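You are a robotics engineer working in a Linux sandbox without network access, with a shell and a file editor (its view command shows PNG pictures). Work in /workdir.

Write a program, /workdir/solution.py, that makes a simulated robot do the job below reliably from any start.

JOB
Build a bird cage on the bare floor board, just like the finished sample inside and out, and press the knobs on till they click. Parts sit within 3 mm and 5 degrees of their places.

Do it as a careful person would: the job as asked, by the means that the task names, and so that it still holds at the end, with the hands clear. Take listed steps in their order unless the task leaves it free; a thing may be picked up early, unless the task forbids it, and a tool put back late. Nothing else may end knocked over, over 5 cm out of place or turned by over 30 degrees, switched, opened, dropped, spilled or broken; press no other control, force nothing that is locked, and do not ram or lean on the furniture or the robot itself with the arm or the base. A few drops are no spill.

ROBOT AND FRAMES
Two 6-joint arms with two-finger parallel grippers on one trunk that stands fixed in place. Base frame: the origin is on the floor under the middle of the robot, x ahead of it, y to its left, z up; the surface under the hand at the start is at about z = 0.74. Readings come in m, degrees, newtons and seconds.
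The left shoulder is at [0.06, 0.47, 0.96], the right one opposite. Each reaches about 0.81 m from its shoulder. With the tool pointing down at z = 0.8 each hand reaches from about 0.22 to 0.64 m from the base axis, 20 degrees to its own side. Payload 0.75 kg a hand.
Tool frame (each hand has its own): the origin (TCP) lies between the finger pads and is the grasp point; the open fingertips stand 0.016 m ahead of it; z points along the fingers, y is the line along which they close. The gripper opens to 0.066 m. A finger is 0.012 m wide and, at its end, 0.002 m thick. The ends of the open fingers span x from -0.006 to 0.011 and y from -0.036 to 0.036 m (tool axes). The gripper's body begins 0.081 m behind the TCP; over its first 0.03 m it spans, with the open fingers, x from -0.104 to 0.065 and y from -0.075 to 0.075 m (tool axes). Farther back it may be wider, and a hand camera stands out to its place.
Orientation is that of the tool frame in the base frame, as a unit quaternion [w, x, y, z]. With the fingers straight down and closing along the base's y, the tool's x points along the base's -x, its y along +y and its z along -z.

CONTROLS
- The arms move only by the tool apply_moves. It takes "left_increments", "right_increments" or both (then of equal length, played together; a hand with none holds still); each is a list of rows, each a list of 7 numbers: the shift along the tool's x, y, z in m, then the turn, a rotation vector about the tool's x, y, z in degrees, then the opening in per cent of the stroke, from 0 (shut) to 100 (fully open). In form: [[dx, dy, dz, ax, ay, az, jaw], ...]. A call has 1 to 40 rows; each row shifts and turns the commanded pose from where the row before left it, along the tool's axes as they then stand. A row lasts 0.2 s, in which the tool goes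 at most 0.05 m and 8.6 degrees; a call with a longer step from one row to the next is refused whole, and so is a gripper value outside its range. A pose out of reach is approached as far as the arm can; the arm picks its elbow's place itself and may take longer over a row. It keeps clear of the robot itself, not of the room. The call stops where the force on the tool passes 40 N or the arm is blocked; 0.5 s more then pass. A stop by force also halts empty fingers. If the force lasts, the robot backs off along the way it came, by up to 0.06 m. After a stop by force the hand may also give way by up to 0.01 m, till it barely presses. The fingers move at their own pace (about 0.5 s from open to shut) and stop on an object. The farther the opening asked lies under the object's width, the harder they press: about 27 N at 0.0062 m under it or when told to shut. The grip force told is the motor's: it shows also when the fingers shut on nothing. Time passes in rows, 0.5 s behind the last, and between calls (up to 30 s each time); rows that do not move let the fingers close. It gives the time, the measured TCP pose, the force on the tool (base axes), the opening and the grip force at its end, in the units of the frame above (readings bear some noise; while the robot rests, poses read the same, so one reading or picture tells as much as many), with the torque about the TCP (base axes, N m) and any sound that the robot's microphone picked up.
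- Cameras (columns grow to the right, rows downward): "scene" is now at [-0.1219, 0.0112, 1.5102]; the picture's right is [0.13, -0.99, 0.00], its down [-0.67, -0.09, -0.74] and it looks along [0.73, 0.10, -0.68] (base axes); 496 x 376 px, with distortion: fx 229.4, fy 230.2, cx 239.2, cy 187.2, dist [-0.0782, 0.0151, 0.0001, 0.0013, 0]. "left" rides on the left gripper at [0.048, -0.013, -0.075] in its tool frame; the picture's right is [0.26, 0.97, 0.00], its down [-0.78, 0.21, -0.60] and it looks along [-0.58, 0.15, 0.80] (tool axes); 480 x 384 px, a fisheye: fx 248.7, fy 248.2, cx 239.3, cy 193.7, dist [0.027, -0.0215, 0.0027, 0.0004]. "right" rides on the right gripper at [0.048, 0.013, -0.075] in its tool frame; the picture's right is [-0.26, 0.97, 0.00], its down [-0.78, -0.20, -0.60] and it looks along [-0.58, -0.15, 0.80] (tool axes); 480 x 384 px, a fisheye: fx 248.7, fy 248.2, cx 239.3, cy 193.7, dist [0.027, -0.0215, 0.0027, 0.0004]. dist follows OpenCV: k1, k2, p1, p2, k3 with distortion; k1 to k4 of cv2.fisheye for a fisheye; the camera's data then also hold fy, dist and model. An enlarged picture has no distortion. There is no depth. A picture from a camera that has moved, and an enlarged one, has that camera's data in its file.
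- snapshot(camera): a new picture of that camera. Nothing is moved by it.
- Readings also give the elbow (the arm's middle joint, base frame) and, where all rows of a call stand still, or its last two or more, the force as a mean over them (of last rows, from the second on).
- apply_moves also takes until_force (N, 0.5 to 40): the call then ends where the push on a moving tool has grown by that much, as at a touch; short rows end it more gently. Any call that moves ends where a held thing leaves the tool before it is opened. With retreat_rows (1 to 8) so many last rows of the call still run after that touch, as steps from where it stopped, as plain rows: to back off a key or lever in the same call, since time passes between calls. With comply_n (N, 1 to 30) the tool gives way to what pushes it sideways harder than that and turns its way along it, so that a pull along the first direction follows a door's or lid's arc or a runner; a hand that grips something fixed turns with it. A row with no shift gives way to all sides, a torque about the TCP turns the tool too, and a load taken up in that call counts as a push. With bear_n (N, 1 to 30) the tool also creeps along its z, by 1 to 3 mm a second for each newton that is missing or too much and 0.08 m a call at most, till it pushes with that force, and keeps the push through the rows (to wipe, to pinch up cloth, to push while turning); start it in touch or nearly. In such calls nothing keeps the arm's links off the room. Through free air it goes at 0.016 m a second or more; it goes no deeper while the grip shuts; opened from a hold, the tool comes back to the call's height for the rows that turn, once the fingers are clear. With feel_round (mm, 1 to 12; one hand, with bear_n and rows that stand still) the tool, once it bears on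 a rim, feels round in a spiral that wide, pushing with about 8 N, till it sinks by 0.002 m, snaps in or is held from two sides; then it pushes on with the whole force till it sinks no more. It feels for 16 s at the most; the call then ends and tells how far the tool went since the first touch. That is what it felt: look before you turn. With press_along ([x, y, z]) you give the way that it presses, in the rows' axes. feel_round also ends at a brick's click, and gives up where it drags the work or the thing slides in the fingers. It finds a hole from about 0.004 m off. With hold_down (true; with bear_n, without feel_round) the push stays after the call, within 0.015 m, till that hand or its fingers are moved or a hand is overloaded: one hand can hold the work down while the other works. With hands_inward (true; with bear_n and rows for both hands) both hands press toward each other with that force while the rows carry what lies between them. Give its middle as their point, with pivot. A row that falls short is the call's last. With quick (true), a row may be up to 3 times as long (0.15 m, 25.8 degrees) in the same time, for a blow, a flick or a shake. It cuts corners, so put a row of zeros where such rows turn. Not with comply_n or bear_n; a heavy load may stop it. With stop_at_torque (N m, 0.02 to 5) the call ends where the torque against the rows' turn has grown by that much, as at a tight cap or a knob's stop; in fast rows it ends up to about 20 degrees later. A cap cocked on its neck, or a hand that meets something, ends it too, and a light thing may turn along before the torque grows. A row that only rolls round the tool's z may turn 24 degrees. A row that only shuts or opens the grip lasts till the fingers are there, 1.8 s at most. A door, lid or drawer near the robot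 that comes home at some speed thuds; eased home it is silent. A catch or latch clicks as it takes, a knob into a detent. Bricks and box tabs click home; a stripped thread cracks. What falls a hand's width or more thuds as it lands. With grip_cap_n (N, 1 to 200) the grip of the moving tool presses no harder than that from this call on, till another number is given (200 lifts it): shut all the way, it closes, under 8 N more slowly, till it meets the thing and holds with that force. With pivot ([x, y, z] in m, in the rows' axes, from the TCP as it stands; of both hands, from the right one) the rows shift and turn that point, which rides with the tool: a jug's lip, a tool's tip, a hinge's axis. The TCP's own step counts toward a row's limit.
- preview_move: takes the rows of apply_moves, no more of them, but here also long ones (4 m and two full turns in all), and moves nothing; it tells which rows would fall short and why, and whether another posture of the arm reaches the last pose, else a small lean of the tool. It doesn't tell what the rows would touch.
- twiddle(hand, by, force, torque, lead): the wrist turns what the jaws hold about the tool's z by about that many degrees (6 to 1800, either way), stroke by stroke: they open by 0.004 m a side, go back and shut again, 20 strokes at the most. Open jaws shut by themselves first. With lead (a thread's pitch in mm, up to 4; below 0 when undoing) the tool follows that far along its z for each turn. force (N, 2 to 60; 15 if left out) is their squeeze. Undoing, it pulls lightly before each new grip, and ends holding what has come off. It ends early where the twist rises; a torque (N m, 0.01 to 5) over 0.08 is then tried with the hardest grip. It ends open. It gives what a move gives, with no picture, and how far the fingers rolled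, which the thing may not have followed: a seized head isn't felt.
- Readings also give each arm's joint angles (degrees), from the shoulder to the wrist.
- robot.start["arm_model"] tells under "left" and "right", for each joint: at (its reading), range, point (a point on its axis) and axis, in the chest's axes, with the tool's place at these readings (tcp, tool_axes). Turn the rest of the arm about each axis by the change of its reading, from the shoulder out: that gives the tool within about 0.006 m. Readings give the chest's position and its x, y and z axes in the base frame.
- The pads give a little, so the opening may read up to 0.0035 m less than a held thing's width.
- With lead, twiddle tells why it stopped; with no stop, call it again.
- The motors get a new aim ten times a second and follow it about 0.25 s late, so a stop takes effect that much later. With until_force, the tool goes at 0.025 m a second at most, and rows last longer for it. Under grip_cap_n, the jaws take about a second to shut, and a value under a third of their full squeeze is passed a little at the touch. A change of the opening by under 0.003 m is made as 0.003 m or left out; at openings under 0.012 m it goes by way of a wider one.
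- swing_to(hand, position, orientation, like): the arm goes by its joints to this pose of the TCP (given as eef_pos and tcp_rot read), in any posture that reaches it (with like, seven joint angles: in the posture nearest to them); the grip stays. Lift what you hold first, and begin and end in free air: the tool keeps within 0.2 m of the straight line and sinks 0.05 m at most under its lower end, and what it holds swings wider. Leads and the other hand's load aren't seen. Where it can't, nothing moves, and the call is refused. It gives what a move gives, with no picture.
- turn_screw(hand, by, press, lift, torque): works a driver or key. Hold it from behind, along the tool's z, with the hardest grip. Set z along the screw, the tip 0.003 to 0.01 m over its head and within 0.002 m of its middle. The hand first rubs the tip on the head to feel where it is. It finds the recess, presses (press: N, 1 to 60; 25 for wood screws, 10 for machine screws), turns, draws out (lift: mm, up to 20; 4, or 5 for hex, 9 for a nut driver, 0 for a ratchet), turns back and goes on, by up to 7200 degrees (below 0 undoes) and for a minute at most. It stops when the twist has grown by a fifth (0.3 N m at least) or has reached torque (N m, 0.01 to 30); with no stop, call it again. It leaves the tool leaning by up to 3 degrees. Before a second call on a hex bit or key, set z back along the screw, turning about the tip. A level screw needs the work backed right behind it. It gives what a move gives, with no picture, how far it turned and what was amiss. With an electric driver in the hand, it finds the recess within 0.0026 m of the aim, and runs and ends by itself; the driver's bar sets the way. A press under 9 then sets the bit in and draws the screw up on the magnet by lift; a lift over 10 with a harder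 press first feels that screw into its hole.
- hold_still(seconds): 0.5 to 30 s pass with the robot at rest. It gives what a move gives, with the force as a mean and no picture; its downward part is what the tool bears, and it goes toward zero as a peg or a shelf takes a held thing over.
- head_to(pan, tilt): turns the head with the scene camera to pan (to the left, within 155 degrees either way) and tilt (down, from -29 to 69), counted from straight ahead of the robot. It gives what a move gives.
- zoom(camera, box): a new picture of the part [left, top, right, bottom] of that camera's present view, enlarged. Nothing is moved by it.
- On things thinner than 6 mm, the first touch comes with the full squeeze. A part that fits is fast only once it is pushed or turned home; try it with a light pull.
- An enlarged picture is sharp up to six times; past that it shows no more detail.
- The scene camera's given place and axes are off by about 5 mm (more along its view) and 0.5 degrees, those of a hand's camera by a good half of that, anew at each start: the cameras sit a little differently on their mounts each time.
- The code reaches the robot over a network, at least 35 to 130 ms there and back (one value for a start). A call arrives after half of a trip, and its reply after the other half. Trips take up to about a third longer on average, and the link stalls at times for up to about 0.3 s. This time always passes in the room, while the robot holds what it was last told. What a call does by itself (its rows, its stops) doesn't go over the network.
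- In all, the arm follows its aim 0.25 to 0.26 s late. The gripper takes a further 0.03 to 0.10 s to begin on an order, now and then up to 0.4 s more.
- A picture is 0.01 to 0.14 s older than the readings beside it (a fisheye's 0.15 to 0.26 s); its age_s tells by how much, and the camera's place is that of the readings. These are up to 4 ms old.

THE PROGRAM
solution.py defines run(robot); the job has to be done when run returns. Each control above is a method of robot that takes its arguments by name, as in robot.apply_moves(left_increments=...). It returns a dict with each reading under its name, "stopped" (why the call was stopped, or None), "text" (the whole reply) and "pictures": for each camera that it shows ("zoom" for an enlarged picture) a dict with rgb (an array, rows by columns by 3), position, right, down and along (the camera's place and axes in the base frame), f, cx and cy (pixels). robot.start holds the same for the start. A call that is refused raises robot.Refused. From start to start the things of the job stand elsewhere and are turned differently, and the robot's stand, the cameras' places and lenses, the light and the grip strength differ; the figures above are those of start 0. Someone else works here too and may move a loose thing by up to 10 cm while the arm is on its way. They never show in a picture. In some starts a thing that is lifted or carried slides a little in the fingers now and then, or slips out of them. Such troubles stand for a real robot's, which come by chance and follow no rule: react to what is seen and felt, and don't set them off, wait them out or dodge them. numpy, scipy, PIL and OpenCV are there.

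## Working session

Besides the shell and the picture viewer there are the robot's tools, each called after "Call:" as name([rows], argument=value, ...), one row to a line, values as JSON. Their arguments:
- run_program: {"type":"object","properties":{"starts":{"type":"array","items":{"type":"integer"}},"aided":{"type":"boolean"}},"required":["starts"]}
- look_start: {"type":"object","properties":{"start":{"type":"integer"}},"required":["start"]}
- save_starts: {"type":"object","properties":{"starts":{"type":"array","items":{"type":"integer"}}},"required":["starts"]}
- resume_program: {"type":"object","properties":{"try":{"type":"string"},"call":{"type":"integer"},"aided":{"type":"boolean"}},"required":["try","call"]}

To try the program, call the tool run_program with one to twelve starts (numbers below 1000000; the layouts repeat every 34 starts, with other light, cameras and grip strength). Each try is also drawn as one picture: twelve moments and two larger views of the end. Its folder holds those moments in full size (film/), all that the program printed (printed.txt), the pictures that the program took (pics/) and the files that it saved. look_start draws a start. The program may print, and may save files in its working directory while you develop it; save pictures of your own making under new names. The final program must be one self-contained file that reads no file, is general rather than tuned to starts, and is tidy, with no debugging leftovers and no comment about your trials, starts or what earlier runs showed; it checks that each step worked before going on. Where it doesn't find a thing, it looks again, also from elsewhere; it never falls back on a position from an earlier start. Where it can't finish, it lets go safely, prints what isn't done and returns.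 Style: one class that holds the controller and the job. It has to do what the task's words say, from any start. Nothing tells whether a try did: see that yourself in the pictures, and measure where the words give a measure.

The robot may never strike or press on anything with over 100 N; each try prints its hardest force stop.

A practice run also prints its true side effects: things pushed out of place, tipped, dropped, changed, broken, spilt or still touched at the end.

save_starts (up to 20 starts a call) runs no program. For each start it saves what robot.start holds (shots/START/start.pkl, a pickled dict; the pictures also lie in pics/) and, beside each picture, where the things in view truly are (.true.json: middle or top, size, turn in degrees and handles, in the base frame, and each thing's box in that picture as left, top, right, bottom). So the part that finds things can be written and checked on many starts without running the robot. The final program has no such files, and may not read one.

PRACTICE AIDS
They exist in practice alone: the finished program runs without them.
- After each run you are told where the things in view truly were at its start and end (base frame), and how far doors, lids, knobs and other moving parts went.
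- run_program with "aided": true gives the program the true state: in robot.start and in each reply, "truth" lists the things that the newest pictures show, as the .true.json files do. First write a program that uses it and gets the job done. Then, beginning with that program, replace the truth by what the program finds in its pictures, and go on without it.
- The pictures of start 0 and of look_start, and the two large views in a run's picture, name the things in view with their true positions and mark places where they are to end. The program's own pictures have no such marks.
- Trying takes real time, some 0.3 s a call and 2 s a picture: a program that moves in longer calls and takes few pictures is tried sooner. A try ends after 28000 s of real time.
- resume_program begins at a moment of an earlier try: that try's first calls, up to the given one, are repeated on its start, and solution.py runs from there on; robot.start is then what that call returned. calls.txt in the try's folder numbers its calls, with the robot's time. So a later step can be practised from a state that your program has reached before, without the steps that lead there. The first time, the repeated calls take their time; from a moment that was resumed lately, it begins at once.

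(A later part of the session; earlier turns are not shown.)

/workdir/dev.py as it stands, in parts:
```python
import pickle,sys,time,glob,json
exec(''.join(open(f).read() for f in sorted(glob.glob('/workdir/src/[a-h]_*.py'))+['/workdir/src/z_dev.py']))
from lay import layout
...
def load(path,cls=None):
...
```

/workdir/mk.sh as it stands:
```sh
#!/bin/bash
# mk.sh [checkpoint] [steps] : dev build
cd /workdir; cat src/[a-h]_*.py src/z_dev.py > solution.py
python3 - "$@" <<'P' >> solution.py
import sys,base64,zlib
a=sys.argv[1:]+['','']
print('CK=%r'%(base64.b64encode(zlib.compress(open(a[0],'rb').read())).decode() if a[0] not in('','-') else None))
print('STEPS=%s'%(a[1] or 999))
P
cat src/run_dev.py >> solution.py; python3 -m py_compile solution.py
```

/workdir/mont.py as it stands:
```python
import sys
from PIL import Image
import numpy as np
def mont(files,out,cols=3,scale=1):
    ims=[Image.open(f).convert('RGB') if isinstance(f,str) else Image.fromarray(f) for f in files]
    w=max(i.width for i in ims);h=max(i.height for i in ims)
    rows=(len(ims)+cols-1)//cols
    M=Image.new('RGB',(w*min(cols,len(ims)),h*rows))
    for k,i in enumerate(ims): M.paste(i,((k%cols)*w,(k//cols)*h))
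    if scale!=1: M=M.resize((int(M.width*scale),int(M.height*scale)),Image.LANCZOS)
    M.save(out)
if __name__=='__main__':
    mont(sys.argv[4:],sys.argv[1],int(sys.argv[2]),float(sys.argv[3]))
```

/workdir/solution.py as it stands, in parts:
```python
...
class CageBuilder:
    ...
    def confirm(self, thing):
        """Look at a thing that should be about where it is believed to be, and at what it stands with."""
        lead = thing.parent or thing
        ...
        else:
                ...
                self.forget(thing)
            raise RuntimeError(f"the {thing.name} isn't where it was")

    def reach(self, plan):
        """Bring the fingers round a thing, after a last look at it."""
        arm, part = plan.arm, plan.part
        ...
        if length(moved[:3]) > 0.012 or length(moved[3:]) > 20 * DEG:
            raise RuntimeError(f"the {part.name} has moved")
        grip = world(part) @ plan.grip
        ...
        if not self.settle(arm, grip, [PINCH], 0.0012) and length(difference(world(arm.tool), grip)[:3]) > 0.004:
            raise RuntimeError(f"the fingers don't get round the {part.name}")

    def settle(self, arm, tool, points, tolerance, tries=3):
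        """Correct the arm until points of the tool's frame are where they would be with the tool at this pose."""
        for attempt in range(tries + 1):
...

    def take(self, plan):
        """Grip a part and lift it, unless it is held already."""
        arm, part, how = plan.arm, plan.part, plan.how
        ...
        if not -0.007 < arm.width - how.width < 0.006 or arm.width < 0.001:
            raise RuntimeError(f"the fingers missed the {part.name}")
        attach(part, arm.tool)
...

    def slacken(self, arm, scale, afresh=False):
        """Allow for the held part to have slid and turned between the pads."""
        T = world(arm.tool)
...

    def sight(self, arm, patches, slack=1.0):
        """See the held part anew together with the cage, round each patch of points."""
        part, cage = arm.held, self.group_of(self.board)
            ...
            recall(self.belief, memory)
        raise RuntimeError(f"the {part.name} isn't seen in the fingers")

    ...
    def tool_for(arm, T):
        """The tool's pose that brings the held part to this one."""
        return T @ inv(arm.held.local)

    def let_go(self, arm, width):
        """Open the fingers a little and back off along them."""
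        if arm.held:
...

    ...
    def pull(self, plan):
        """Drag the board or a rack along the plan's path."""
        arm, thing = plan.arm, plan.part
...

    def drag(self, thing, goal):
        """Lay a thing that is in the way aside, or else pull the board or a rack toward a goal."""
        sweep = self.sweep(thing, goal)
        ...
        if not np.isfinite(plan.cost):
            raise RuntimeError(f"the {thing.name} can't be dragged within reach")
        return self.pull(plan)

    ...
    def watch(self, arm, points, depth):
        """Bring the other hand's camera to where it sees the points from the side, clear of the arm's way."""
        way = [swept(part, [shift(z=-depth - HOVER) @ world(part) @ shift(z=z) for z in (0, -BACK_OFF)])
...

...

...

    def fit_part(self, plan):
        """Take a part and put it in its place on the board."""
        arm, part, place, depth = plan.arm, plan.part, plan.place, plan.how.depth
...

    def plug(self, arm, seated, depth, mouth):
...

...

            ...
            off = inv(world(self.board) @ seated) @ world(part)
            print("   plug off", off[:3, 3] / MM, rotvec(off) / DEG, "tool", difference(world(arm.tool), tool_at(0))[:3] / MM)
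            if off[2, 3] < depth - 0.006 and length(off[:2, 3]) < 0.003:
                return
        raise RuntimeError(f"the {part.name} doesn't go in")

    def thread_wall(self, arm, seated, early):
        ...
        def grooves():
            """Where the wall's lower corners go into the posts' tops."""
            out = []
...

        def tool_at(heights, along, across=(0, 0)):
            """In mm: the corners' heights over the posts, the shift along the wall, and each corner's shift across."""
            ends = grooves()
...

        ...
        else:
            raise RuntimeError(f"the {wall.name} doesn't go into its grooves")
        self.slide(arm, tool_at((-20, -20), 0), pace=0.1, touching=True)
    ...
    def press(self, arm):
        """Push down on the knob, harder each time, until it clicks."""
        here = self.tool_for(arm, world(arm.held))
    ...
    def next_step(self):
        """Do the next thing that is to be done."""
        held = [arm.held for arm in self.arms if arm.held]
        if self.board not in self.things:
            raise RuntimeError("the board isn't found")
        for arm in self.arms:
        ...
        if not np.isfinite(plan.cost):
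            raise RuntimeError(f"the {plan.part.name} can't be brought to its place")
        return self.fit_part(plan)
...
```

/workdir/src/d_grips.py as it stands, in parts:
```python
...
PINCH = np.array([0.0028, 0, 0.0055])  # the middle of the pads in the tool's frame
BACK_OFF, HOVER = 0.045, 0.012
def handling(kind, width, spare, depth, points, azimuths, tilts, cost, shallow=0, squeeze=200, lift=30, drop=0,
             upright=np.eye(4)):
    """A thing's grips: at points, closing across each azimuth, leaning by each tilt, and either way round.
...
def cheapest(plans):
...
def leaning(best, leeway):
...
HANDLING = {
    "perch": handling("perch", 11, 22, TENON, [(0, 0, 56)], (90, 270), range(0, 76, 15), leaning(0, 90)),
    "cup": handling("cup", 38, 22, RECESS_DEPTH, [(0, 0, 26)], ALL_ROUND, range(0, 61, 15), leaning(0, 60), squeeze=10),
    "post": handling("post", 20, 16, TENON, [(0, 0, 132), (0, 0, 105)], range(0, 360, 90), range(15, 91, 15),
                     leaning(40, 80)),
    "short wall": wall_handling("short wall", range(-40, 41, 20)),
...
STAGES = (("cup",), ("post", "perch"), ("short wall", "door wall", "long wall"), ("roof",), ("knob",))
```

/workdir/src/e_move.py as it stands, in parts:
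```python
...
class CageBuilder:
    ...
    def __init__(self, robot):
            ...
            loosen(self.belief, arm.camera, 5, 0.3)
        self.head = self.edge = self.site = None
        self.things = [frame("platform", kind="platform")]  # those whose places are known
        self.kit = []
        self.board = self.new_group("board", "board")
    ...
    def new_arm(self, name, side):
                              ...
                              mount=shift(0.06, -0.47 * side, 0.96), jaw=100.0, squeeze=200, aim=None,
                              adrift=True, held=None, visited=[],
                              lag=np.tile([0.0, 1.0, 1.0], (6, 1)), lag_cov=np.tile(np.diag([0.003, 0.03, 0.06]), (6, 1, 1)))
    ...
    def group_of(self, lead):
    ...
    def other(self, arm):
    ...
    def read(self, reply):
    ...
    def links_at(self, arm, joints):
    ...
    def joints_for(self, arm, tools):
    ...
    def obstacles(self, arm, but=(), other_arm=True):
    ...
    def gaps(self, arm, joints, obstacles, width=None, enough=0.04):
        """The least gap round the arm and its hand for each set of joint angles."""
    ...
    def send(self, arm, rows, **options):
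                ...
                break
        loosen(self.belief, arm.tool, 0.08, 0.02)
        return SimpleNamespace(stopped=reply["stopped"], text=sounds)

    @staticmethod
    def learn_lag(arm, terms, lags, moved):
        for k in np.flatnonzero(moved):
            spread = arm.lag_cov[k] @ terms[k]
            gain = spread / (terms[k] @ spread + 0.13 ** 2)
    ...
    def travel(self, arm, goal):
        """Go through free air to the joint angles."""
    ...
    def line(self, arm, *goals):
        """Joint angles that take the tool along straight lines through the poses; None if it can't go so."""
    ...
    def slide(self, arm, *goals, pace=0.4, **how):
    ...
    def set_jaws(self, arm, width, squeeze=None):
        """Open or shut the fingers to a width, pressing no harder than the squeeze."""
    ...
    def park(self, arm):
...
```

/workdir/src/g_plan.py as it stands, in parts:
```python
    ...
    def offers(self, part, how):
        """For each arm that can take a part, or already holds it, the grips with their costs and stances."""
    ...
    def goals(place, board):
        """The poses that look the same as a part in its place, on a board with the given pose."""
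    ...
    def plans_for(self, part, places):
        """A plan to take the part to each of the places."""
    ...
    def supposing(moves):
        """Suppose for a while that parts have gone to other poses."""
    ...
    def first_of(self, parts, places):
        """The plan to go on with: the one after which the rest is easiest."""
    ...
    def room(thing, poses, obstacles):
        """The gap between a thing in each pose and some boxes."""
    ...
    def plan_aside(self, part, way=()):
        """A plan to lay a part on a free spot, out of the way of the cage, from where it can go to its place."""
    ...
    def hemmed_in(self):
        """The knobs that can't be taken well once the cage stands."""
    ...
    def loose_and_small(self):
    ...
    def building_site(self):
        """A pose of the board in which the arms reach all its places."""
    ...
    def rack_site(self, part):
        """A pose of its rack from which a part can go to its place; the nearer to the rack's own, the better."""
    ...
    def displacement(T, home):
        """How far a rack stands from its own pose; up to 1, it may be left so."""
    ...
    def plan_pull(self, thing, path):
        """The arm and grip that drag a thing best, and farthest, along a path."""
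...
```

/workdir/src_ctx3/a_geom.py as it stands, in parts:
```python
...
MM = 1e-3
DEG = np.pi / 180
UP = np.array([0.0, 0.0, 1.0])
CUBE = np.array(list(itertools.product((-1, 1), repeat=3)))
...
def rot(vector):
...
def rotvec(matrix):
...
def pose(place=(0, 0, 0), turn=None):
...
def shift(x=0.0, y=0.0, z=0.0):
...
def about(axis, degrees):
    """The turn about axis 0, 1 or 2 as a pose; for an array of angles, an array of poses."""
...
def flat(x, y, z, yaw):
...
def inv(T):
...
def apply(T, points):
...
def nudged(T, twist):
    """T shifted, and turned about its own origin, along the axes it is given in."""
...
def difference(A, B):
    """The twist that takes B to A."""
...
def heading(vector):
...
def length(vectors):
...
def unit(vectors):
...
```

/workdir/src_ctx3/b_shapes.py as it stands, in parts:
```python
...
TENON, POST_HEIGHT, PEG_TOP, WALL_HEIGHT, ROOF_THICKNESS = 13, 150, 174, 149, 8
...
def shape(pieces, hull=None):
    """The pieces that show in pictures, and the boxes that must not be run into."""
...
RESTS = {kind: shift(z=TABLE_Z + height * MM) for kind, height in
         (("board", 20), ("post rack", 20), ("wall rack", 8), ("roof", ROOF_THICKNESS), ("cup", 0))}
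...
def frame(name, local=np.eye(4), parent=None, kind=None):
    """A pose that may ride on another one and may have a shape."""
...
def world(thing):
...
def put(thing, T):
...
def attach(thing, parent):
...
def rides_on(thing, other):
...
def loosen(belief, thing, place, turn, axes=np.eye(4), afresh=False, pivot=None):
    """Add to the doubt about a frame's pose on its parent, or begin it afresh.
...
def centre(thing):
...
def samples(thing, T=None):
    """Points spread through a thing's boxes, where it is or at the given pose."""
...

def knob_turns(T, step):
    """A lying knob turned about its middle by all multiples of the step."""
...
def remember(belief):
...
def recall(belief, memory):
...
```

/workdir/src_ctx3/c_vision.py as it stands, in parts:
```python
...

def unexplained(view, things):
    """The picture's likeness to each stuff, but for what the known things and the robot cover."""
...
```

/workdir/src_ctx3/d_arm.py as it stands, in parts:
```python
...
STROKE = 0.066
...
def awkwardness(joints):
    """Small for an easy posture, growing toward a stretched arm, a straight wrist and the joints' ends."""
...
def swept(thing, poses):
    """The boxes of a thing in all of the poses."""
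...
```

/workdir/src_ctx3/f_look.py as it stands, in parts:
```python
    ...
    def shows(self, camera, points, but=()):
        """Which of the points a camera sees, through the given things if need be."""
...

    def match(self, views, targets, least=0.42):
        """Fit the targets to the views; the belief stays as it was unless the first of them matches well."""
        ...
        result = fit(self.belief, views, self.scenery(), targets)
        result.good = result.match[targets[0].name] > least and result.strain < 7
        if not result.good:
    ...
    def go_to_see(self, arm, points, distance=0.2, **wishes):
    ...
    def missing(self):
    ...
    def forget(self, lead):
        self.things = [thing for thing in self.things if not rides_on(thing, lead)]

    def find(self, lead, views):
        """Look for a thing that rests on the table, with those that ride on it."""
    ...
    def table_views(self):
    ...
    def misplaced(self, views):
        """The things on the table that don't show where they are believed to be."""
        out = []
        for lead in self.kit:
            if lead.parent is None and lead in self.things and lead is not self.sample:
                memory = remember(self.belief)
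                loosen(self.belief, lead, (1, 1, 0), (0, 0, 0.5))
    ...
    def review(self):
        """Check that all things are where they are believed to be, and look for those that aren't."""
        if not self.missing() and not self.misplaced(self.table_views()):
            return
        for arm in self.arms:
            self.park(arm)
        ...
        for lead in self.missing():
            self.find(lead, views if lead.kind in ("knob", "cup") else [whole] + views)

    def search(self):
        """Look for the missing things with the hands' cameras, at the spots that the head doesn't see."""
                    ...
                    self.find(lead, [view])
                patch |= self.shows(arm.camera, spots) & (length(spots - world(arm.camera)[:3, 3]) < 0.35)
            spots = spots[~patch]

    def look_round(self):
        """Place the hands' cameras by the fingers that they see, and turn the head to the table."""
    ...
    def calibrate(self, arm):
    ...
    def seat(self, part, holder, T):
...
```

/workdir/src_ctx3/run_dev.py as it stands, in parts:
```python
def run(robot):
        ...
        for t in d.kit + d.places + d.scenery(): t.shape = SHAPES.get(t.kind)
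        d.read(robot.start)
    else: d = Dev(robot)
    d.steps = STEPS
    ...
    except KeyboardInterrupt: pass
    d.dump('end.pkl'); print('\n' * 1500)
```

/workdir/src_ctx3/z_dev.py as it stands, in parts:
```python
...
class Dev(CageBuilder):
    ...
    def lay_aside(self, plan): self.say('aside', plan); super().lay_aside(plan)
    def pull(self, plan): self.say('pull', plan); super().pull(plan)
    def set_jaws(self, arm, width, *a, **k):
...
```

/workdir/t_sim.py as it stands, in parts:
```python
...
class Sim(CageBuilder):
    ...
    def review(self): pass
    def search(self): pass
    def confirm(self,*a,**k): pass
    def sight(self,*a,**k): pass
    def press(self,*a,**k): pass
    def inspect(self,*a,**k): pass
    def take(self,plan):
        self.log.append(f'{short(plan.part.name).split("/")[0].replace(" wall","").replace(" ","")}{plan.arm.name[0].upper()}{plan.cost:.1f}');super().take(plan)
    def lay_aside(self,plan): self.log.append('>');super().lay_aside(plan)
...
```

```bash
cd /workdir && cat > src/h_job.py <<'E'
    # ------------------------------------------------------------ taking and putting down

    def confirm(self, thing):
        """Look at a thing that should be about where it is believed to be, and at what it stands with."""
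        lead = thing.parent or thing
        group = [thing] + [other for other in self.group_of(lead) if other is not thing and other in self.things]
        loosen(self.belief, lead, (1.5, 1.5, 0), (0, 0, 5 if lead.kind == "knob" else 0.5))
        views = self.views_of(samples(thing), [thing], 0.03)
        if lead.kind == "knob":
            good = self.best_of([thing], knob_turns(world(thing), 45), views, (4, 4, 0), (0, 0, 15), 0.55)
        else:
            good = self.match(views, group).good
        if not good:
            if thing is lead:
                self.forget(thing)
            raise RuntimeError(f"the {thing.name} isn't where it was")

    def approach(self, plan):
        """Bring the open fingers to just before their grip."""
        self.park(self.other(plan.arm))
        plan.arm.opening = plan.how.opening
        self.set_jaws(plan.arm, plan.how.opening, plan.how.squeeze)
        self.travel(plan.arm, plan.take)

    def reach(self, plan):
        """Bring the fingers round a thing, after a last look at it."""
        arm, part = plan.arm, plan.part
        self.approach(plan)
        self.confirm(part)
        moved = difference(world(part) @ plan.grip, plan.start @ plan.grip)
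        if length(moved[:3]) > 0.012 or length(moved[3:]) > 20 * DEG:
            raise RuntimeError(f"the {part.name} has moved")
        grip = world(part) @ plan.grip
        self.slide(arm, grip @ shift(z=-0.6 * BACK_OFF), grip)
        if not self.settle(arm, grip, [PINCH], 0.0012) and length(difference(world(arm.tool), grip)[:3]) > 0.004:
            raise RuntimeError(f"the fingers don't get round the {part.name}")

    def settle(self, arm, tool, points, tolerance, tries=3):
        """Correct the arm until points of the tool's frame are where they would be with the tool at this pose."""
        for attempt in range(tries + 1):
            if np.abs(apply(world(arm.tool), points) - apply(tool, points)).max() < tolerance:
                return True
            if attempt < tries:
                self.slide(arm, tool, pace=0.1)
        return False

    def take(self, plan):
        """Grip a part and lift it, unless it is held already."""
        arm, part, how = plan.arm, plan.part, plan.how
        if arm.held is part:
            return
        self.reach(plan)
        self.set_jaws(arm, 0)
        if not -0.008 < arm.width - how.width < 0.007 or arm.width < 0.001:
            raise RuntimeError(f"the fingers missed the {part.name}")
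        attach(part, arm.tool)
        arm.held, arm.grip_width = part, arm.width
        for place in self.places:
            place.part = None if place.part is part else place.part
        if how is HANDLING[part.kind]:
            # The pads square the part up and centre it between them.
            off = difference(pose(-PINCH) @ part.local @ plan.grip @ pose(PINCH), np.eye(4)) * (1, 0, 1, 0, 1, 0)
            part.local = pose(PINCH + off[:3], rot(off[3:])) @ pose(-PINCH) @ inv(plan.grip)
        self.slacken(arm, 3, afresh=True)
        self.slide(arm, shift(z=how.lift) @ world(arm.tool), pace=0.25, touching=True)

    def slacken(self, arm, scale, afresh=False):
        """Allow for the held part to have slid and turned between the pads."""
        T = world(arm.tool)
        loosen(self.belief, arm.held, scale * np.array((0.5, 0.15, 0.5)), scale * np.array((0.25, 0.8, 0.25)), T, afresh,
               apply(T, PINCH))

    def sight(self, arm, patches, slack):
        """See the held part anew together with the cage, round each patch of points."""
        part, cage = arm.held, self.group_of(self.board)
        views = [view for points in patches for view in self.views_of(points, [part, *cage])]
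        memory, best, score = remember(self.belief), None, 0
        for scale in (slack, 5, 12):
            self.slacken(arm, scale)
            result = self.match(views, [part, *cage])
            if result.good and result.match[part.name] > score + 0.04:
                best, score = remember(self.belief), result.match[part.name]
            recall(self.belief, memory)
            if score > 1.5 * fair_match(part):
                break
        if not best:
            raise RuntimeError(f"the {part.name} isn't seen in the fingers")
        recall(self.belief, best)

    @staticmethod
    def tool_for(arm, T):
        """The tool's pose that brings the held part to this one."""
        return T @ inv(arm.held.local)

    def let_go(self, arm, width):
        """Open the fingers a little and back off along them."""
        if arm.held:
            attach(arm.held, None)
            arm.held = None
        arm.opening = width
        self.set_jaws(arm, width)
        self.slide(arm, world(arm.tool) @ shift(z=-BACK_OFF), touching=True)

    def lay_aside(self, plan):
        arm, part = plan.arm, plan.part
        self.take(plan)
        self.travel(arm, plan.hover)
        goal = plan.goal @ plan.grip
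        self.slide(arm, shift(z=0.008) @ goal, shift(z=0.0005) @ goal, pace=0.25, touching=True)
        self.let_go(arm, plan.how.opening)
        T = world(part)
        yaw = heading(T[:, 2] if part.kind == "knob" else T[:, 0])
        put(part, flat(*centre(part)[:2], 0, yaw) @ RESTS[part.kind])
        loosen(self.belief, part, (3, 3, 0), (0, 0, 4), afresh=True)
        self.confirm(part)

    # ------------------------------------------------------------ dragging

    def pull(self, plan):
        """Drag the board or a rack along the plan's path."""
        arm, thing = plan.arm, plan.part
        self.reach(plan)
        self.set_jaws(arm, plan.how.width + 0.008 if plan.how.opening < plan.how.width else 0)
        grip = inv(world(thing)) @ world(arm.tool)
        end = plan.path[-1] @ grip
        self.slide(arm, *(plan.path @ grip), pace=0.4, touching=True)
        beyond = nudged(end, difference(end, world(arm.tool)) * (1, 1, 0, 0, 0, 1))  # the soft arm trails under the load
        if self.line(arm, beyond) is not None:
            self.slide(arm, beyond, pace=0.3, touching=True)
        self.slide(arm, world(arm.tool), touching=True)
        T, pivot = world(arm.tool) @ inv(grip), world(arm.tool)[:3, 3]
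        put(thing, flat(*T[:2, 3], 0, heading(T[:, 0])) @ RESTS[thing.kind])
        self.let_go(arm, plan.how.opening)
        slips = pose(pivot) @ about(2, np.arange(-40, 41, 10)) @ pose(-pivot) @ world(thing)
        if not self.best_of(self.group_of(thing), slips, self.views_of(samples(thing), [thing], 0.04), (5, 5, 0), (0, 0, 4)):
            self.forget(thing)

    def drag(self, thing, goal):
        """Lay a thing that is in the way aside, or else pull the board or a rack toward a goal."""
        sweep = self.sweep(thing, goal)
        plan = cheapest(self.plan_aside(part, swept(thing, sweep.path)) for part in sweep.in_way)
        if np.isfinite(plan.cost):
            return self.lay_aside(plan)
        plan = self.plan_pull(thing, sweep.path)
        if not np.isfinite(plan.cost):
            raise RuntimeError(f"the {thing.name} can't be dragged within reach")
        return self.pull(plan)

    # ------------------------------------------------------------ fitting the parts

    def watch(self, arm, points, depth):
        """Bring the other hand's camera to where it sees the points from the side, clear of the arm's way."""
        way = [swept(part, [shift(z=-depth - HOVER) @ world(part) @ shift(z=z) for z in (0, -BACK_OFF)])
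               for part in arm.body[-3:]]

        def aslant(ways, _):
            return 2 * np.abs(ways[:, 0]) + 4 * np.abs(ways[:, 2] + 0.55)

        self.go_to_see(self.other(arm), points, preference=aslant, but=[arm.held, self.board],
                       keep_off=[np.concatenate(boxes) for boxes in zip(*way)])

    def beside_pegs(self, arm, plan):
        """Joint angles that hold a wall a little to one side of its place over the posts, clear of their pegs."""
        tools = [pose(0.022 * side * plan.goal[:3, 1]) @ self.links_at(arm, plan.hover)[6] for side in (1, -1)]
        joints = self.joints_for(arm, np.array(tools))[:, int(plan.hover[4] < 0)]
        return joints[np.nan_to_num(awkwardness(joints), nan=np.inf).argmin()]

    def fit_part(self, plan):
        """Take a part and put it in its place on the board."""
        arm, part, how = plan.arm, plan.part, plan.how
        seated = inv(world(self.board)) @ plan.goal
        self.take(plan)
        self.travel(arm, self.beside_pegs(arm, plan) if "wall" in part.kind else plan.hover)
        mouth = apply(shift(z=how.depth) @ world(self.board) @ seated, feet_of(part))
        self.watch(arm, mouth, how.depth - how.drop)
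        loosen(self.belief, self.board, (0.7, 0.7, 0), (0, 0, 0.3))
        self.sight(arm, [np.vstack([mouth, samples(part)])], 1)
        if "wall" in part.kind:
            self.thread_wall(arm, seated)
        else:
            self.plug(arm, seated, how.depth, mouth)
        self.slide(arm, self.tool_for(arm, shift(z=how.drop) @ world(self.board) @ seated), pace=0.2, touching=True)
        if part.kind == "knob":
            self.press(arm)
        self.let_go(arm, how.width + 0.01)
        self.seat(part, self.board, world(self.board) @ seated)
        plan.place.part = part
        self.confirm(part)

    def plug(self, arm, seated, depth, mouth):
        """Start the held part in its socket or on its pegs: try a short way, and look whether it has gone in."""
        part, feet = arm.held, feet_of(arm.held)

        def tool_at(height, aside=(0, 0)):
            return self.tool_for(arm, shift(*np.multiply(aside, MM), depth + height * MM) @ world(self.board) @ seated)

        def look(slack):
            self.sight(arm, [np.vstack([mouth, samples(part)])] + [mouth] * (part.kind in ("post", "perch")), slack)
            return apply(world(part), feet)[:, 2].max() - mouth[0, 2]

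        for miss in ((0, 0), (0, 0), (1, 1), (-1, -1), (1, -1), (-1, 1), (0, 0)):
            self.slide(arm, tool_at(4, miss), pace=0.2)
            look(0.3)
            self.settle(arm, tool_at(3, miss), apply(part.local, feet), 0.0008)
            self.slide(arm, tool_at(-7, miss), pace=0.12, touching=True)
            loosen(self.belief, self.board, (0.3, 0.3, 0), (0, 0, 0.1))
            height = look(2)
            off = inv(world(self.board) @ seated) @ world(part)
            print("   plug off", round(height / MM, 1), off[:3, 3] / MM, rotvec(off) / DEG, "tool", difference(world(arm.tool), tool_at(-7))[:3] / MM)
            if height < -0.0035:
                return
            self.slide(arm, shift(z=0.012) @ world(arm.tool), pace=0.2, touching=True)
        raise RuntimeError(f"the {part.name} doesn't go in")

    def thread_wall(self, arm, seated):
        """Bring the held wall into the grooves of its two posts, one corner after the other."""
        wall = arm.held
        half = wall.shape.halves[0, 0]
        feet = np.array([(-half, 0, 0), (half, 0, 0)])
        posts = [min(self.placed("post"), key=lambda post: length(post.local[:3, 3] - foot)) for foot in apply(seated, feet)]

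        def grooves():
            """Where the wall's lower corners go into the posts' tops."""
            out = []
            for post, inward in zip(posts, (seated[:3, 0], -seated[:3, 0])):
                side = np.rint(post.local[:3, :3].T @ inward)
                out.append(apply(world(post), (7 * side + UP * POST_HEIGHT) * MM))
            return np.array(out)

        def tool_at(heights, along, across=(0, 0)):
            """In mm: the corners' heights over the posts, the shift along the wall, and each corner's shift across."""
            ends = grooves()
            ends += MM * (np.outer(heights, UP) + np.outer(across, unit(np.cross(UP, ends[1] - ends[0]))))
            way = unit(ends[1] - ends[0])
            side = unit(np.cross(UP, way))
            axes = np.array([way, side, np.cross(way, side)]).T
            return self.tool_for(arm, pose(ends.mean(0) + along * MM * way, axes))

        def look(slack):
            for post in posts:
                loosen(self.belief, post, (0.1, 0.1, 0), (0.2, 0.2, 0.3), world(post))
            self.sight(arm, [end + CUBE * 0.008 for end in grooves()], slack)
            print("   corners", ((apply(world(wall), feet) - grooves()) @ (world(self.board) @ seated)[:3, :3]).ravel() / MM)
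            return (apply(world(wall), feet) - grooves())[:, 2] / MM

        self.slide(arm, tool_at((HOVER / MM, HOVER / MM), 0), pace=0.15)
        entered = 0
        for miss in (0, 0, 0, 0.6, -0.6, 0, 1.2, -1.2, 0.6, -0.6, 1.8, -1.8):
            heights, along, across = (((3, 11), 1.2, (miss, 0)), ((-5, 3), -1.0, (0, miss)))[entered]
            self.slide(arm, tool_at(heights, along, across), pace=0.1, touching=bool(entered))
            look(0.3)
            self.settle(arm, tool_at(heights, along, across), apply(wall.local, feet), 0.0005, 2)
            self.slide(arm, tool_at(np.subtract(heights, 8), along, across), pace=0.08, touching=True)
            entered = int(np.sum(np.cumprod(look(1.5) < -2)))
            if entered == 2:
                self.slide(arm, self.tool_for(arm, shift(z=(POST_HEIGHT - 25) * MM) @ world(self.board) @ seated), pace=0.1,
                           touching=True)
                return
        raise RuntimeError(f"the {wall.name} doesn't go into its grooves")

    def press(self, arm):
        """Push down on the knob, harder each time, until it clicks."""
        here = self.tool_for(arm, world(arm.held))
        for force in (10, 18, 28):
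            reply = self.slide(arm, here, pace=0.1, force=-force * UP, touching=True)
            print("   press", force, difference(world(arm.tool), here)[:3] / MM, reply.stopped, "click" in reply.text)
            if "click" in reply.text:
                break
        self.slide(arm, world(arm.tool), pace=0.1, touching=True)

    def placed(self, kind):
        return [place.part for place in self.places if place.kind == kind and place.part]

    def lean_of(self, place):
        """How far the peg of the post in this place stands off its middle, in the post's frame."""
        post = place.part
        upright = min(self.goals(place, world(self.board)), key=lambda T: length(difference(T, world(post))[3:]))
        views = self.views_of(apply(upright, (CUBE * (10, 10, 30) + UP * POST_HEIGHT) * MM), self.group_of(self.board))
        leans = [upright] + [upright @ about(2, way) @ about(0, 3) @ about(2, -way) for way in range(0, 360, 45)]
        if not self.best_of([post], leans, views, 0.3, (1, 1, 2)):
            self.seat(post, self.board, upright)
        return apply(inv(upright) @ world(post), UP * PEG_TOP * MM)[:2], upright

    def leaning_post(self):
        """A plan to close the fingers round the peg of a post that has jammed askew; None if all stand upright."""
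        for arm in self.arms:
            self.park(arm)
        self.confirm(self.board)
        leans = [(*self.lean_of(place), place.part) for place in self.places if place.kind == "post"]
        print("   leans", np.array([lean[0] for lean in leans]).ravel() / MM)
        off, upright, post = max(leans, key=lambda lean: length(lean[0]))
        if length(off) < 0.0025:
            return None
        self.seat(post, self.board, upright)
        how = handling("post", 9, 2 * length(off) / MM + 14, 0, [(0, 0, PEG_TOP - 8)], heading(off) + np.array((-90, 90)),
                       range(0, 76, 15), leaning(20, 80))
        plans = [SimpleNamespace(cost=cost, arm=arm, part=post, how=how, grip=grip, take=take)
                 for arm, *offer in self.offers(post, how) for grip, cost, take in zip(*offer)]
        if not plans:
            raise RuntimeError(f"the {post.name} leans, and no hand gets at it")
        return cheapest(plans)

    def straighten(self, plan):
        arm, grip = plan.arm, world(plan.part) @ plan.grip
        self.approach(plan)
        self.slide(arm, grip)
        self.settle(arm, grip, [PINCH], 0.0008)
        self.set_jaws(arm, plan.how.width)
        self.let_go(arm, plan.how.opening)

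    # ------------------------------------------------------------ the job

    def next_step(self):
        """Do the next thing that is to be done."""
        held = [arm.held for arm in self.arms if arm.held]
        if self.board not in self.things:
            raise RuntimeError("the board isn't found")
        for arm in self.arms:
            if len(arm.visited) < 4:
                return self.calibrate(arm)
        if self.site is None:
            self.search()
            self.site = self.building_site()
            for rack in self.racks:
                rack.home = world(rack).copy()
        if not any(place.part for place in self.places) and not held:
            off = difference(self.site, world(self.board))
            if length(off[:3]) > 0.012 or length(off[3:]) > 5 * DEG:
                return self.drag(self.board, self.site)
            plan = cheapest(self.plan_aside(knob) for knob in self.hemmed_in())
            if np.isfinite(plan.cost):
                return self.lay_aside(plan)
        for rack in self.racks:
            if len(self.group_of(rack)) == 1 and self.displacement(world(rack), rack.home) > 1.2 and not held:
                return self.drag(rack, rack.home)
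        places = next(filter(None, ([place for place in self.places if place.kind in stage and not place.part]
                                    for stage in STAGES)))
        if ("wall" in places[0].kind or places[0].kind == "roof") and not held:
            plan = self.leaning_post()
            if plan:
                return self.straighten(plan)
        parts = held or [part for part in self.parts if part in self.things and part.parent is not self.board
                         and any(place.kind == part.kind for place in places)]
        if not parts:
            self.gather()
            self.search()
            raise RuntimeError(f"no {places[0].kind} is at hand")
        plan = self.first_of(parts, places)
        if plan.cost > 3 and plan.part.kind in RESTS:
            aside = self.plan_aside(plan.part)
            if aside.cost < plan.cost + 1:
                with self.supposing([(plan.part, aside.goal)]):
                    later = cheapest(self.plans_for(plan.part, places)).cost
                if later + 2 < plan.cost:
                    return self.lay_aside(aside)
        if plan.cost > 6 and not held:
            # A part that one arm has placed may be moved on by the other one.
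            relay = cheapest(self.plans_for(place.part, [plan.place])[0] for place in self.places
                             if place.part and place.kind == plan.place.kind and place.kind != "knob"
                             and self.plans_for(plan.part, [place])[0].cost + 3 < plan.cost)
            if relay.cost + 3 < plan.cost:
                return self.fit_part(relay)
        if plan.cost > 9 and plan.part.parent in self.racks and "wall" in plan.part.kind:
            return self.drag(plan.part.parent, self.rack_site(plan.part))
        if not np.isfinite(plan.cost):
            raise RuntimeError(f"the {plan.part.name} can't be brought to its place")
        return self.fit_part(plan)

    def withdraw(self, arm):
        """Lift what a hand holds out of where it sticks, or else open the fingers and back them off."""
        if arm.held:
            rises = np.array([shift(z=z) for z in np.arange(0, 0.2, 0.01)])
            clear = self.room(arm.held, rises @ world(arm.held), self.obstacles(arm, other_arm=False)) > 0.001
            self.slide(arm, shift(z=0.01) @ rises[clear.argmax()] @ world(arm.tool), pace=0.2, touching=True)
        elif self.gaps(arm, arm.joints[None], self.obstacles(arm))[0] < 0.008 or arm.jaw == 0:
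            self.let_go(arm, arm.opening)

    def recover(self):
        """Get the hands clear after a step has failed."""
        for arm in self.arms:
            try:
                self.withdraw(arm)
                if not arm.held:
                    self.park(arm)
            except RuntimeError as trouble:
                print(trouble)

    def build(self, afresh=True):
        if afresh:
            self.look_round()
        for _ in range(60):
            if all(place.part for place in self.places):
                break
            try:
                self.review()
                self.next_step()
            except RuntimeError as trouble:
                print(trouble)
                self.recover()
        for arm in self.arms:
            self.park(arm)


E
cat > ed.py <<'E'
def sub(p, pairs):
    p='/workdir/src/'+p if '/' not in p else p
    s=open(p).read()
    for a,b in pairs:
        assert s.count(a)==1,(p,a,s.count(a))
        s=s.replace(a,b)
    open(p,'w').write(s)
E
python3 - <<'E'
from ed import sub
sub('b_shapes.py',[('''def knob_turns(''','''def feet_of(part):
    """Points of a part's lowest face, in its own frame."""
    points = samples(part, np.eye(4))
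    return points[points[:, 2] < points[:, 2].min() + 0.1 * MM]


def knob_turns(''')])
sub('c_vision.py',[('''def unexplained(''','''def fair_match(thing):
    """The share of a thing's edges that has to be found; the glossy cup shows few of its own."""
    return 0.24 if thing.kind == "cup" else 0.4


def unexplained(''')])
sub('e_move.py',[("adrift=True, held=None, visited=[],","adrift=True, held=None, grip_width=0.0, opening=STROKE, visited=[],"),
('''        loosen(self.belief, arm.tool, 0.08, 0.02)
''','''        loosen(self.belief, arm.tool, 0.08, 0.02)
        if arm.held and arm.width < 0.3 * arm.grip_width:
            part, arm.held = arm.held, None
            attach(part, None)
            self.forget(part)
            raise RuntimeError(f"the {part.name} has slipped out of the fingers")
'''),
("        self.head = self.edge = self.site = None\n","        self.head = self.edge = self.site = None\n        self.stale = True  # whether some thing's place has to be found anew\n")])
sub('f_look.py',[
("    def match(self, views, targets, least=0.42):","    def match(self, views, targets, least=None):"),
("result.match[targets[0].name] > least and","result.match[targets[0].name] > (least or fair_match(targets[0])) and"),
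("        self.things = [thing for thing in self.things if not rides_on(thing, lead)]\n","        self.things = [thing for thing in self.things if not rides_on(thing, lead)]\n        self.stale = True\n"),
('''        """The things on the table that don't show where they are believed to be."""
        out = []
        for lead in self.kit:
            if lead.parent is None and lead in self.things and lead is not self.sample:
''','''        """The large things on the table that don't show where they are believed to be."""
        out = []
        for lead in self.kit:
            if lead.parent is None and lead in self.things and lead not in [self.sample] + self.loose_and_small():
'''),
('''        """Check that all things are where they are believed to be, and look for those that aren't."""
        if not self.missing() and not self.misplaced(self.table_views()):
            return
        for arm''','''        """Check that the large things are where they are believed to be, and look for whatever has gone astray."""
        if self.stale or self.misplaced(self.table_views()):
            self.gather()

    def gather(self):
        """With the arms out of the way, look over the table for the things whose places aren't known."""
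        for arm'''),
('''            self.find(lead, views if lead.kind in ("knob", "cup") else [whole] + views)
''','''            self.find(lead, views if lead.kind in ("knob", "cup") else [whole] + views)
        self.stale = False
'''),
('''                patch |= self.shows(arm.camera, spots) & (length(spots - world(arm.camera)[:3, 3]) < 0.35)
            spots = spots[~patch]
''','''                patch |= self.shows(arm.camera, spots) & (length(spots - world(arm.camera)[:3, 3]) < 0.35)
            spots = spots[~patch]
        self.stale = False
'''),
])
sub('/workdir/t_sim.py',[("    def search(self): pass\n","""    def search(self): pass
    def gather(self): pass
    def views_of(self,*a,**k): return []
    def best_of(self,*a,**k): return 1
    def leaning_post(self):
        for a in self.arms: self.park(a)
""")])
sub('run_dev.py',[("        d.read(robot.start)\n","        d.__dict__.setdefault('stale', False)\n        for a in d.arms: a.__dict__.setdefault('opening', .03); a.__dict__.setdefault('grip_width', 0)\n        d.read(robot.start)\n"),("print('\\n' * 1500)","print('.' * 3000)") ] if "'\\n' * 1500" in open('src/run_dev.py').read() else [])
sub('z_dev.py',[("    def pull(self, plan):","    def straighten(self, plan): print(f'== @{self.calls} straighten {short(plan.part.name)} {plan.arm.name} {plan.cost:.1f}'); super().straighten(plan)\n    def pull(self, plan):")])
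E
cat src/run_dev.py; ls runs/018_start1/*.pkl; python3 - <<'E'
import pickle
from dev import *
d=load('runs/018_start1/ck539.pkl')
print([t.name for t in d.missing()])
E
```

```text
def run(robot):
    if CK:
        d = Dev.__new__(Dev); d.__dict__.update(pickle.loads(zlib.decompress(base64.b64decode(CK)))); d.robot = robot
        for t in d.kit + d.places + d.scenery(): t.shape = SHAPES.get(t.kind)
        d.__dict__.setdefault('stale', False)
        for a in d.arms: a.__dict__.setdefault('opening', .03); a.__dict__.setdefault('grip_width', 0)
        d.read(robot.start)
    else: d = Dev(robot)
    d.steps = STEPS
    try: d.build(not CK)
    except KeyboardInterrupt: pass
    d.dump('end.pkl'); print('.' * 3000)
runs/018_start1/ck434.pkl
runs/018_start1/ck483.pkl
runs/018_start1/ck539.pkl
runs/018_start1/ck581.pkl
runs/018_start1/end.pkl
runs/018_start1/fail580.pkl
runs/018_start1/fail586.pkl
['knob 2']
```

```bash
cd /workdir && ./mk.sh runs/018_start1/ck539.pkl 4 && (python3 t_sim.py 2 9 13 16 20 24 25 28 > sim_out.txt 2>&1 &)
```

```text
(no output)
```

Call:
resume_program(try="018_start1", call=539)

```text
start 1: the program ran to its end; ended at 945 s after 129 calls; force stops 0; side effects: cage knob2 is still touched; picture: runs/019_start1/film.png
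truly, at the start (base frame, m): cage floor board middle [0.508, -0.021, 0.75], turned -100.0 degrees; cage post middle [0.332, -0.259, 0.84], turned -88.0 degrees; cage post middle [0.334, -0.309, 0.84], turned -88.0 degrees; cage post middle [0.335, -0.359, 0.84], turned -88.0 degrees; cage post middle [0.337, -0.409, 0.84], turned -88.0 degrees; short cage wall middle [0.297, 0.321, 0.822], turned -85.0 degrees; short cage wall middle [0.367, 0.327, 0.822], turned -85.0 degrees; cage door wall middle [0.437, 0.332, 0.822], turned -85.0 degrees; long cage wall middle [0.506, 0.338, 0.822], turned -85.0 degrees; bird perch middle [0.33, -0.209, 0.788], turned -88.0 degrees; seed cup middle [0.311, -0.033, 0.756], turned 176.0 degrees; cage roof middle [0.562, -0.377, 0.76], turned 87.0 degrees; corner knob middle [0.47, 0.188, 0.75], turned 84.0 degrees; corner knob middle [0.298, -0.124, 0.75], turned 135.0 degrees; corner knob middle [0.416, -0.202, 0.75], turned 96.0 degrees; corner knob middle [0.289, 0.088, 0.75], turned -138.0 degrees
truly, at the end (base frame, m): cage floor board middle [0.389, 0.086, 0.75], turned 166.0 degrees; cage post middle [0.298, 0.169, 0.84], turned 77.0 degrees; cage post middle [0.476, -0.014, 0.84], turned -14.0 degrees; cage post middle [0.266, 0.037, 0.841], turned -12.0 degrees; cage post middle [0.508, 0.119, 0.841], turned -103.0 degrees; short cage wall middle [0.282, 0.103, 0.834], turned -103.0 degrees; short cage wall middle [0.492, 0.053, 0.834], turned -104.0 degrees; cage door wall middle [0.403, 0.144, 0.834], turned -13.0 degrees; long cage wall middle [0.372, 0.012, 0.834], turned -14.0 degrees; bird perch middle [0.431, 0.067, 0.788], turned 166.0 degrees; seed cup middle [0.336, 0.09, 0.762], turned -120.0 degrees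; cage roof middle [0.387, 0.078, 0.931], turned 166.0 degrees; corner knob middle [0.47, 0.188, 0.75], turned 84.0 degrees; corner knob middle [0.298, -0.124, 0.75], turned 135.0 degrees; corner knob middle [0.268, 0.037, 0.959], turned 163.0 degrees; corner knob middle [0.509, 0.119, 0.933], turned 57.0 degrees
.....................................................................................................................................................................................................................................................................................................................................................................................................................................................................................................................................................................................................................................................................................................................................................................................................................................................................................................................................................................................................................................................................................................................................................................................................................................................................................................................................................................................................................................................................................................................................................................................................................................................................................................................................................................................................................................................................................................................................................................................................................................................................................................................................................................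..............................................................................................................................................................................................................................................................................................................................................................................................................................
```

```bash
cd /workdir; cat runs/019_start1/printed.txt | cut -c1-200 | grep -v '^\.\.' | head -80; cut -c1-420 sim_out.txt
```

```text
  [117@545] match scene ok board:0.79/209 perch 1/postR:0.95/162 post 2/postR:0.31/132 all 0.74 strain 0.6 moved [-0.07  0.04  0.  ] [0.   0.   0.04] 0.2s
  [118@546] best_of scene post 4/postR n=9 worth 0.84 at [262.94  34.8  840.47] -12 0.4s
  [119@547] best_of scene post 3/postR n=9 worth 0.84 at [472.65 -16.1  840.51] -13 0.4s
  [120@548] best_of scene post 5/postR n=9 worth 0.49 at [506.55 122.28 840.2 ] -104 0.4s
  [121@549] best_of scene post 2/postR n=9 worth 0.86 at [296.5  173.13 840.18] 75 0.4s
   leans [  0.07   0.45  -0.38  -0.63 -14.41   0.84  14.86  -0.63]
== @549 straighten post 2/postR left 0.4
  [122@560] match scene ok board:0.78/210 perch 1/postR:0.96/162 post 2/postR:0.93/132 all 0.86 strain 1.7 moved [-0.03 -0.15  0.  ] [-0.    0.   -0.07] 0.2s
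  [123@561] best_of scene post 4/postR n=9 worth 0.82 at [262.87  34.75 840.52] -13 0.4s
  [124@562] best_of scene post 3/postR n=9 worth 0.82 at [472.71 -16.01 840.48] -13 0.3s
  [125@563] best_of scene post 5/postR n=9 worth 0.80 at [504.54 116.05 840.52] -103 0.3s
  [126@564] best_of scene post 2/postR n=9 worth 0.87 at [294.86 167.12 840.51] 75 0.4s
   leans [ 0.11  0.08 -0.11  0.29  0.01 -0.56  0.52  0.12]
== @564 t=792 fit roof right cost 0.7 tilt 30 to [383.79  75.33 918.  ]
  [127@568] match scene+right ok roof:0.84/643 all 0.83 strain 1.0 moved [ 0.02 -0.03  0.  ] [0.   0.   0.03] 0.1s
   jaws @572 0 -> 21.2
  [128@578] match scene+left+right ok roof:0.80/900 board:0.70/235 perch 1/postR:0.74/218 all 0.74 strain 3.2 moved [-0.22  0.87  0.46] [1.02 0.42 0.74] 0.8s
  [129@582] match scene+left+right ok roof:0.82/889 board:0.64/208 perch 1/postR:0.73/207 all 0.75 strain 1.8 moved [0.01 0.01 0.03] [0.05 0.01 0.05] 0.7s
  [130@589] match scene+left+right ok roof:0.81/881 board:0.65/245 perch 1/postR:0.73/241 all 0.70 strain 1.7 moved [-0.19  0.04  0.01] [0.27 0.11 0.19] 0.7s
   plug off -3.0 [ 1.01  0.87 20.15] [ 0.55 -0.03 -0.04] tool [1.1  0.31 3.15]
  [131@594] match scene+left+right ok roof:0.81/883 board:0.64/236 perch 1/postR:0.72/244 all 0.71 strain 1.5 moved [ 0.03  0.07 -0.  ] [0.03 0.02 0.01] 0.7s
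  [132@601] match scene+left+right ok roof:0.82/872 board:0.64/233 perch 1/postR:0.74/250 all 0.71 strain 1.2 moved [ 0.08 -0.    0.01] [ 0.08 -0.07  0.05] 0.7s
   plug off -3.8 [ 0.71 -0.14 19.51] [ 0.14 -0.21 -0.14] tool [ 0.52 -0.35  2.51]
  [133@607] match scene+left+right ok roof:0.83/896 board:0.67/228 perch 1/postR:0.75/213 all 0.73 strain 1.8 moved [ 0.66 -0.02  0.08] [ 0.    0.04 -0.07] 0.7s
== @610 t=846 fit knob 4 left cost 2.4 tilt 20 to [504.78 115.93 918.  ]
  [134@615] best_of scene+left knob 4 n=8 worth 0.82 at [350.54 538.09 750.5 ] 12 0.5s
   jaws @617 0 -> 19.6
  [135@623] match scene+left+right ok knob 4:0.74/243 board:0.77/10 perch 1/postR:0.54/32 all 0.74 strain 6.1 moved [ 0.81  0.68 -1.42] [-2.31  0.31  0.12] 0.4s
  [136@627] match scene+left+right ok knob 4:0.76/277 board:0.84/16 perch 1/postR:0.73/46 all 0.78 strain 5.0 moved [-0.05 -0.17  0.23] [-0.27  0.06 -0.  ] 0.4s
  [137@634] match scene+left+right ok knob 4:0.71/289 board:0.73/23 perch 1/postR:0.80/79 all 0.69 strain 2.1 moved [-0.1   0.02  0.11] [-0.27  0.1   0.07] 0.4s
   plug off -6.1 [-1.07  0.24  9.81] [ 0.36 -0.12  0.2 ] tool [0.36 1.05 0.79]
   press 10 [ 0.33  0.17 -0.28] None False
   press 18 [ 0.74 -0.07 -0.62] None False
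   press 28 [ 0.23 -0.04 -1.13] None False
  [138@644] match scene+left+right ok knob 4:0.89/279 board:0.69/32 perch 1/postR:0.65/89 all 0.70 strain 4.4 moved [0.92 0.45 1.89] [-0.49  0.3  -0.14] 0.5s
== @647 t=898 fit knob 3 right cost 2.5 tilt 20 to [263.21  35.85 918.  ]
  [139@652] best_of scene+right knob 3 n=8 worth 0.86 at [ 411.31 -204.45  750.5 ] 96 0.5s
   jaws @657 0 -> 19.8
  [140@663] match left+right ok knob 3:0.41/280 board:0.00/0 perch 1/postR:0.00/0 all 0.63 strain 3.4 moved [-0.16  0.2  -0.66] [ 0.03  0.02 -0.03] 0.3s
  [141@663] match left+right ok knob 3:0.45/264 board:0.00/0 perch 1/postR:0.00/0 all 0.67 strain 3.5 moved [-0.04  0.14 -0.45] [-1.21 -0.16 -0.08] 0.3s
  [142@663] match left+right ok knob 3:0.44/273 board:0.00/0 perch 1/postR:0.00/0 all 0.65 strain 3.4 moved [-0.18  0.2  -0.67] [ 0.02  0.03 -0.2 ] 0.4s
  [143@666] match left+right BAD knob 3:0.37/334 board:0.00/0 perch 1/postR:0.00/0 all 0.55 strain 3.7 moved [0. 0. 0.] [0. 0. 0.] 0.3s
  [144@666] match left+right BAD knob 3:0.35/332 board:0.00/0 perch 1/postR:0.00/0 all 0.55 strain 3.0 moved [0. 0. 0.] [0. 0. 0.] 0.3s
  [145@666] match left+right BAD knob 3:0.34/334 board:0.00/0 perch 1/postR:0.00/0 all 0.55 strain 2.9 moved [0. 0. 0.] [0. 0. 0.] 0.4s
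the knob 3 isn't seen in the fingers
 2 14 (0.44,-0.08,-90) 34s sim 798s > cupR0.7 > knob3L3.8 PULL-boardR2.8 cupR1.2 post2R0.6 post4R0.3 post3R0.1 perch1R0.1 post5R0.1 short2L0.7 door3L1.2 short2R1.7 short1L0.8 PULL-wallL0.0 long4L2.7 roofR1.3 knob3L2.7 knob1L2.8 > knob4L4.6 knob4L2.5 | the knob 2 can't be brought to its place
 9 8 (0.44,0.02,15) 108s sim 1298s > knob3L1.8 PULL-boardL5.1 cupR3.7 post2L2.4 perch1R0.1 post4R0.2 post5R0.2 post3R0.4 short2L0.2 short1L1.0 PULL-wallL0.0 PULL-wallL0.0 PULL-wallL0.0 PULL-wallL0.0 PULL-wallL0.0 PULL-wallL0.0 PULL-wallL0.0 PULL-wallL0.0 PULL-wallL0.0 PULL-wallL0.0 PULL-wallL0.0 PULL-wallL0.0 PULL-wallL0.0 PULL-wallL0.0 PULL-wallL0.0 PULL-wallL0.0 PULL-wallL0.0 PULL-wallL0.0 PULL-wallL0.0 PULL-wallL0
13 15 (0.38,0.07,90) 40s sim 843s > knob3L2.7 > knob2R2.7 PULL-boardR10.0 PULL-boardL1.0 cupR3.6 post2L2.8 perch1R0.3 post4R0.2 post5R0.1 post3R0.5 short2L0.1 long4L0.1 door3L0.5 short1L1.1 roofR0.4 knob2R2.4 knob4R2.5 knob3L2.6 > knob1L7.9 knob1L3.9 | 
16 15 (0.38,-0.00,75) 42s sim 774s PULL-boardL0.6 > knob3R2.3 > knob2L2.3 > knob4L3.2 cupR2.4 post2R0.4 post4R0.2 perch1R0.1 post5R0.1 post3R0.3 short2L0.1 short1L1.5 door3L1.5 PULL-wallL0.0 long4L0.7 roofR0.2 knob2L2.4 knob4L2.4 knob3R2.5 knob1L3.0 | 
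20 15 (0.42,-0.05,-180) 59s sim 998s > cupL0.9 > knob4L2.7 > knob2L3.6 PULL-boardR18.7 PULL-boardR3.1 cupL2.1 post2R0.2 post3R0.1 post4R0.8 post5R0.1 perch1R1.1 short2L0.4 door3L0.8 short1L2.2 > knob1L2.0 PULL-wallL0.0 PULL-wallL0.0 > knob3L2.3 PULL-wallL0.0 PULL-wallL0.0 PULL-wallL0.0 PULL-wallL0.0 PULL-wallL0.0 long4R3.7 PULL-wallL0.0 roofR0.1 knob1L2.4 knob4L2.5 knob2L2.6 knob3L4.0 | 
24 15 (0.42,0.05,180) 49s sim 785s > cupL1.0 > knob1L2.8 PULL-boardR0.3 > knob2L4.9 cupL1.2 post2L1.2 post4R0.3 post3R0.2 perch1R0.8 post5R0.3 short2L0.1 door3L0.2 long4L1.3 short1L1.3 roofR0.5 knob2L2.5 knob1L2.5 knob4R3.4 knob3L3.5 | 
25 4 (0.44,0.12,-90) 20s sim 257s > cupL1.3 > knob1L3.2 PULL-boardL15.3 > knob3L3.4 cupL1.3 post2L1.4 post5R0.6 post4R0.2 | the perch 1 of the post rack can't be brought to its place
28 9 (0.50,0.00,-30) 101s sim 1727s > knob3R3.4 PULL-boardL14.7 cupR3.7 post5R0.3 post4R1.3 post2R0.3 perch1R0.3 post3R0.1 short1L0.7 door3L1.2 long4L2.7 PULL-wallL0.9 PULL-wallL0.9 PULL-wallL0.9 PULL-wallL0.9 PULL-wallL0.9 PULL-wallL1.0 PULL-wallL0.9 PULL-wallL0.8 PULL-wallL1.0 PULL-wallL1.2 PULL-wallL1.0 PULL-wallL1.1 PULL-wallL1.2 PULL-wallL0.9 PULL-wallL1.2 PULL-wallL1.4 PULL-wallL1.1 PULL-wallL0.8 PULL-wallL0.9 
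```

```bash
cd /workdir && sed -i "s/; print('.' \* 3000)/; print(' \\\\n' * 900)/" src/run_dev.py; python3 mont.py m.png 1 0.7 runs/019_start1/v138.jpg runs/019_start1/v139.jpg runs/019_start1/v141.jpg runs/019_start1/v143.jpg
```

```text
(no output)
```

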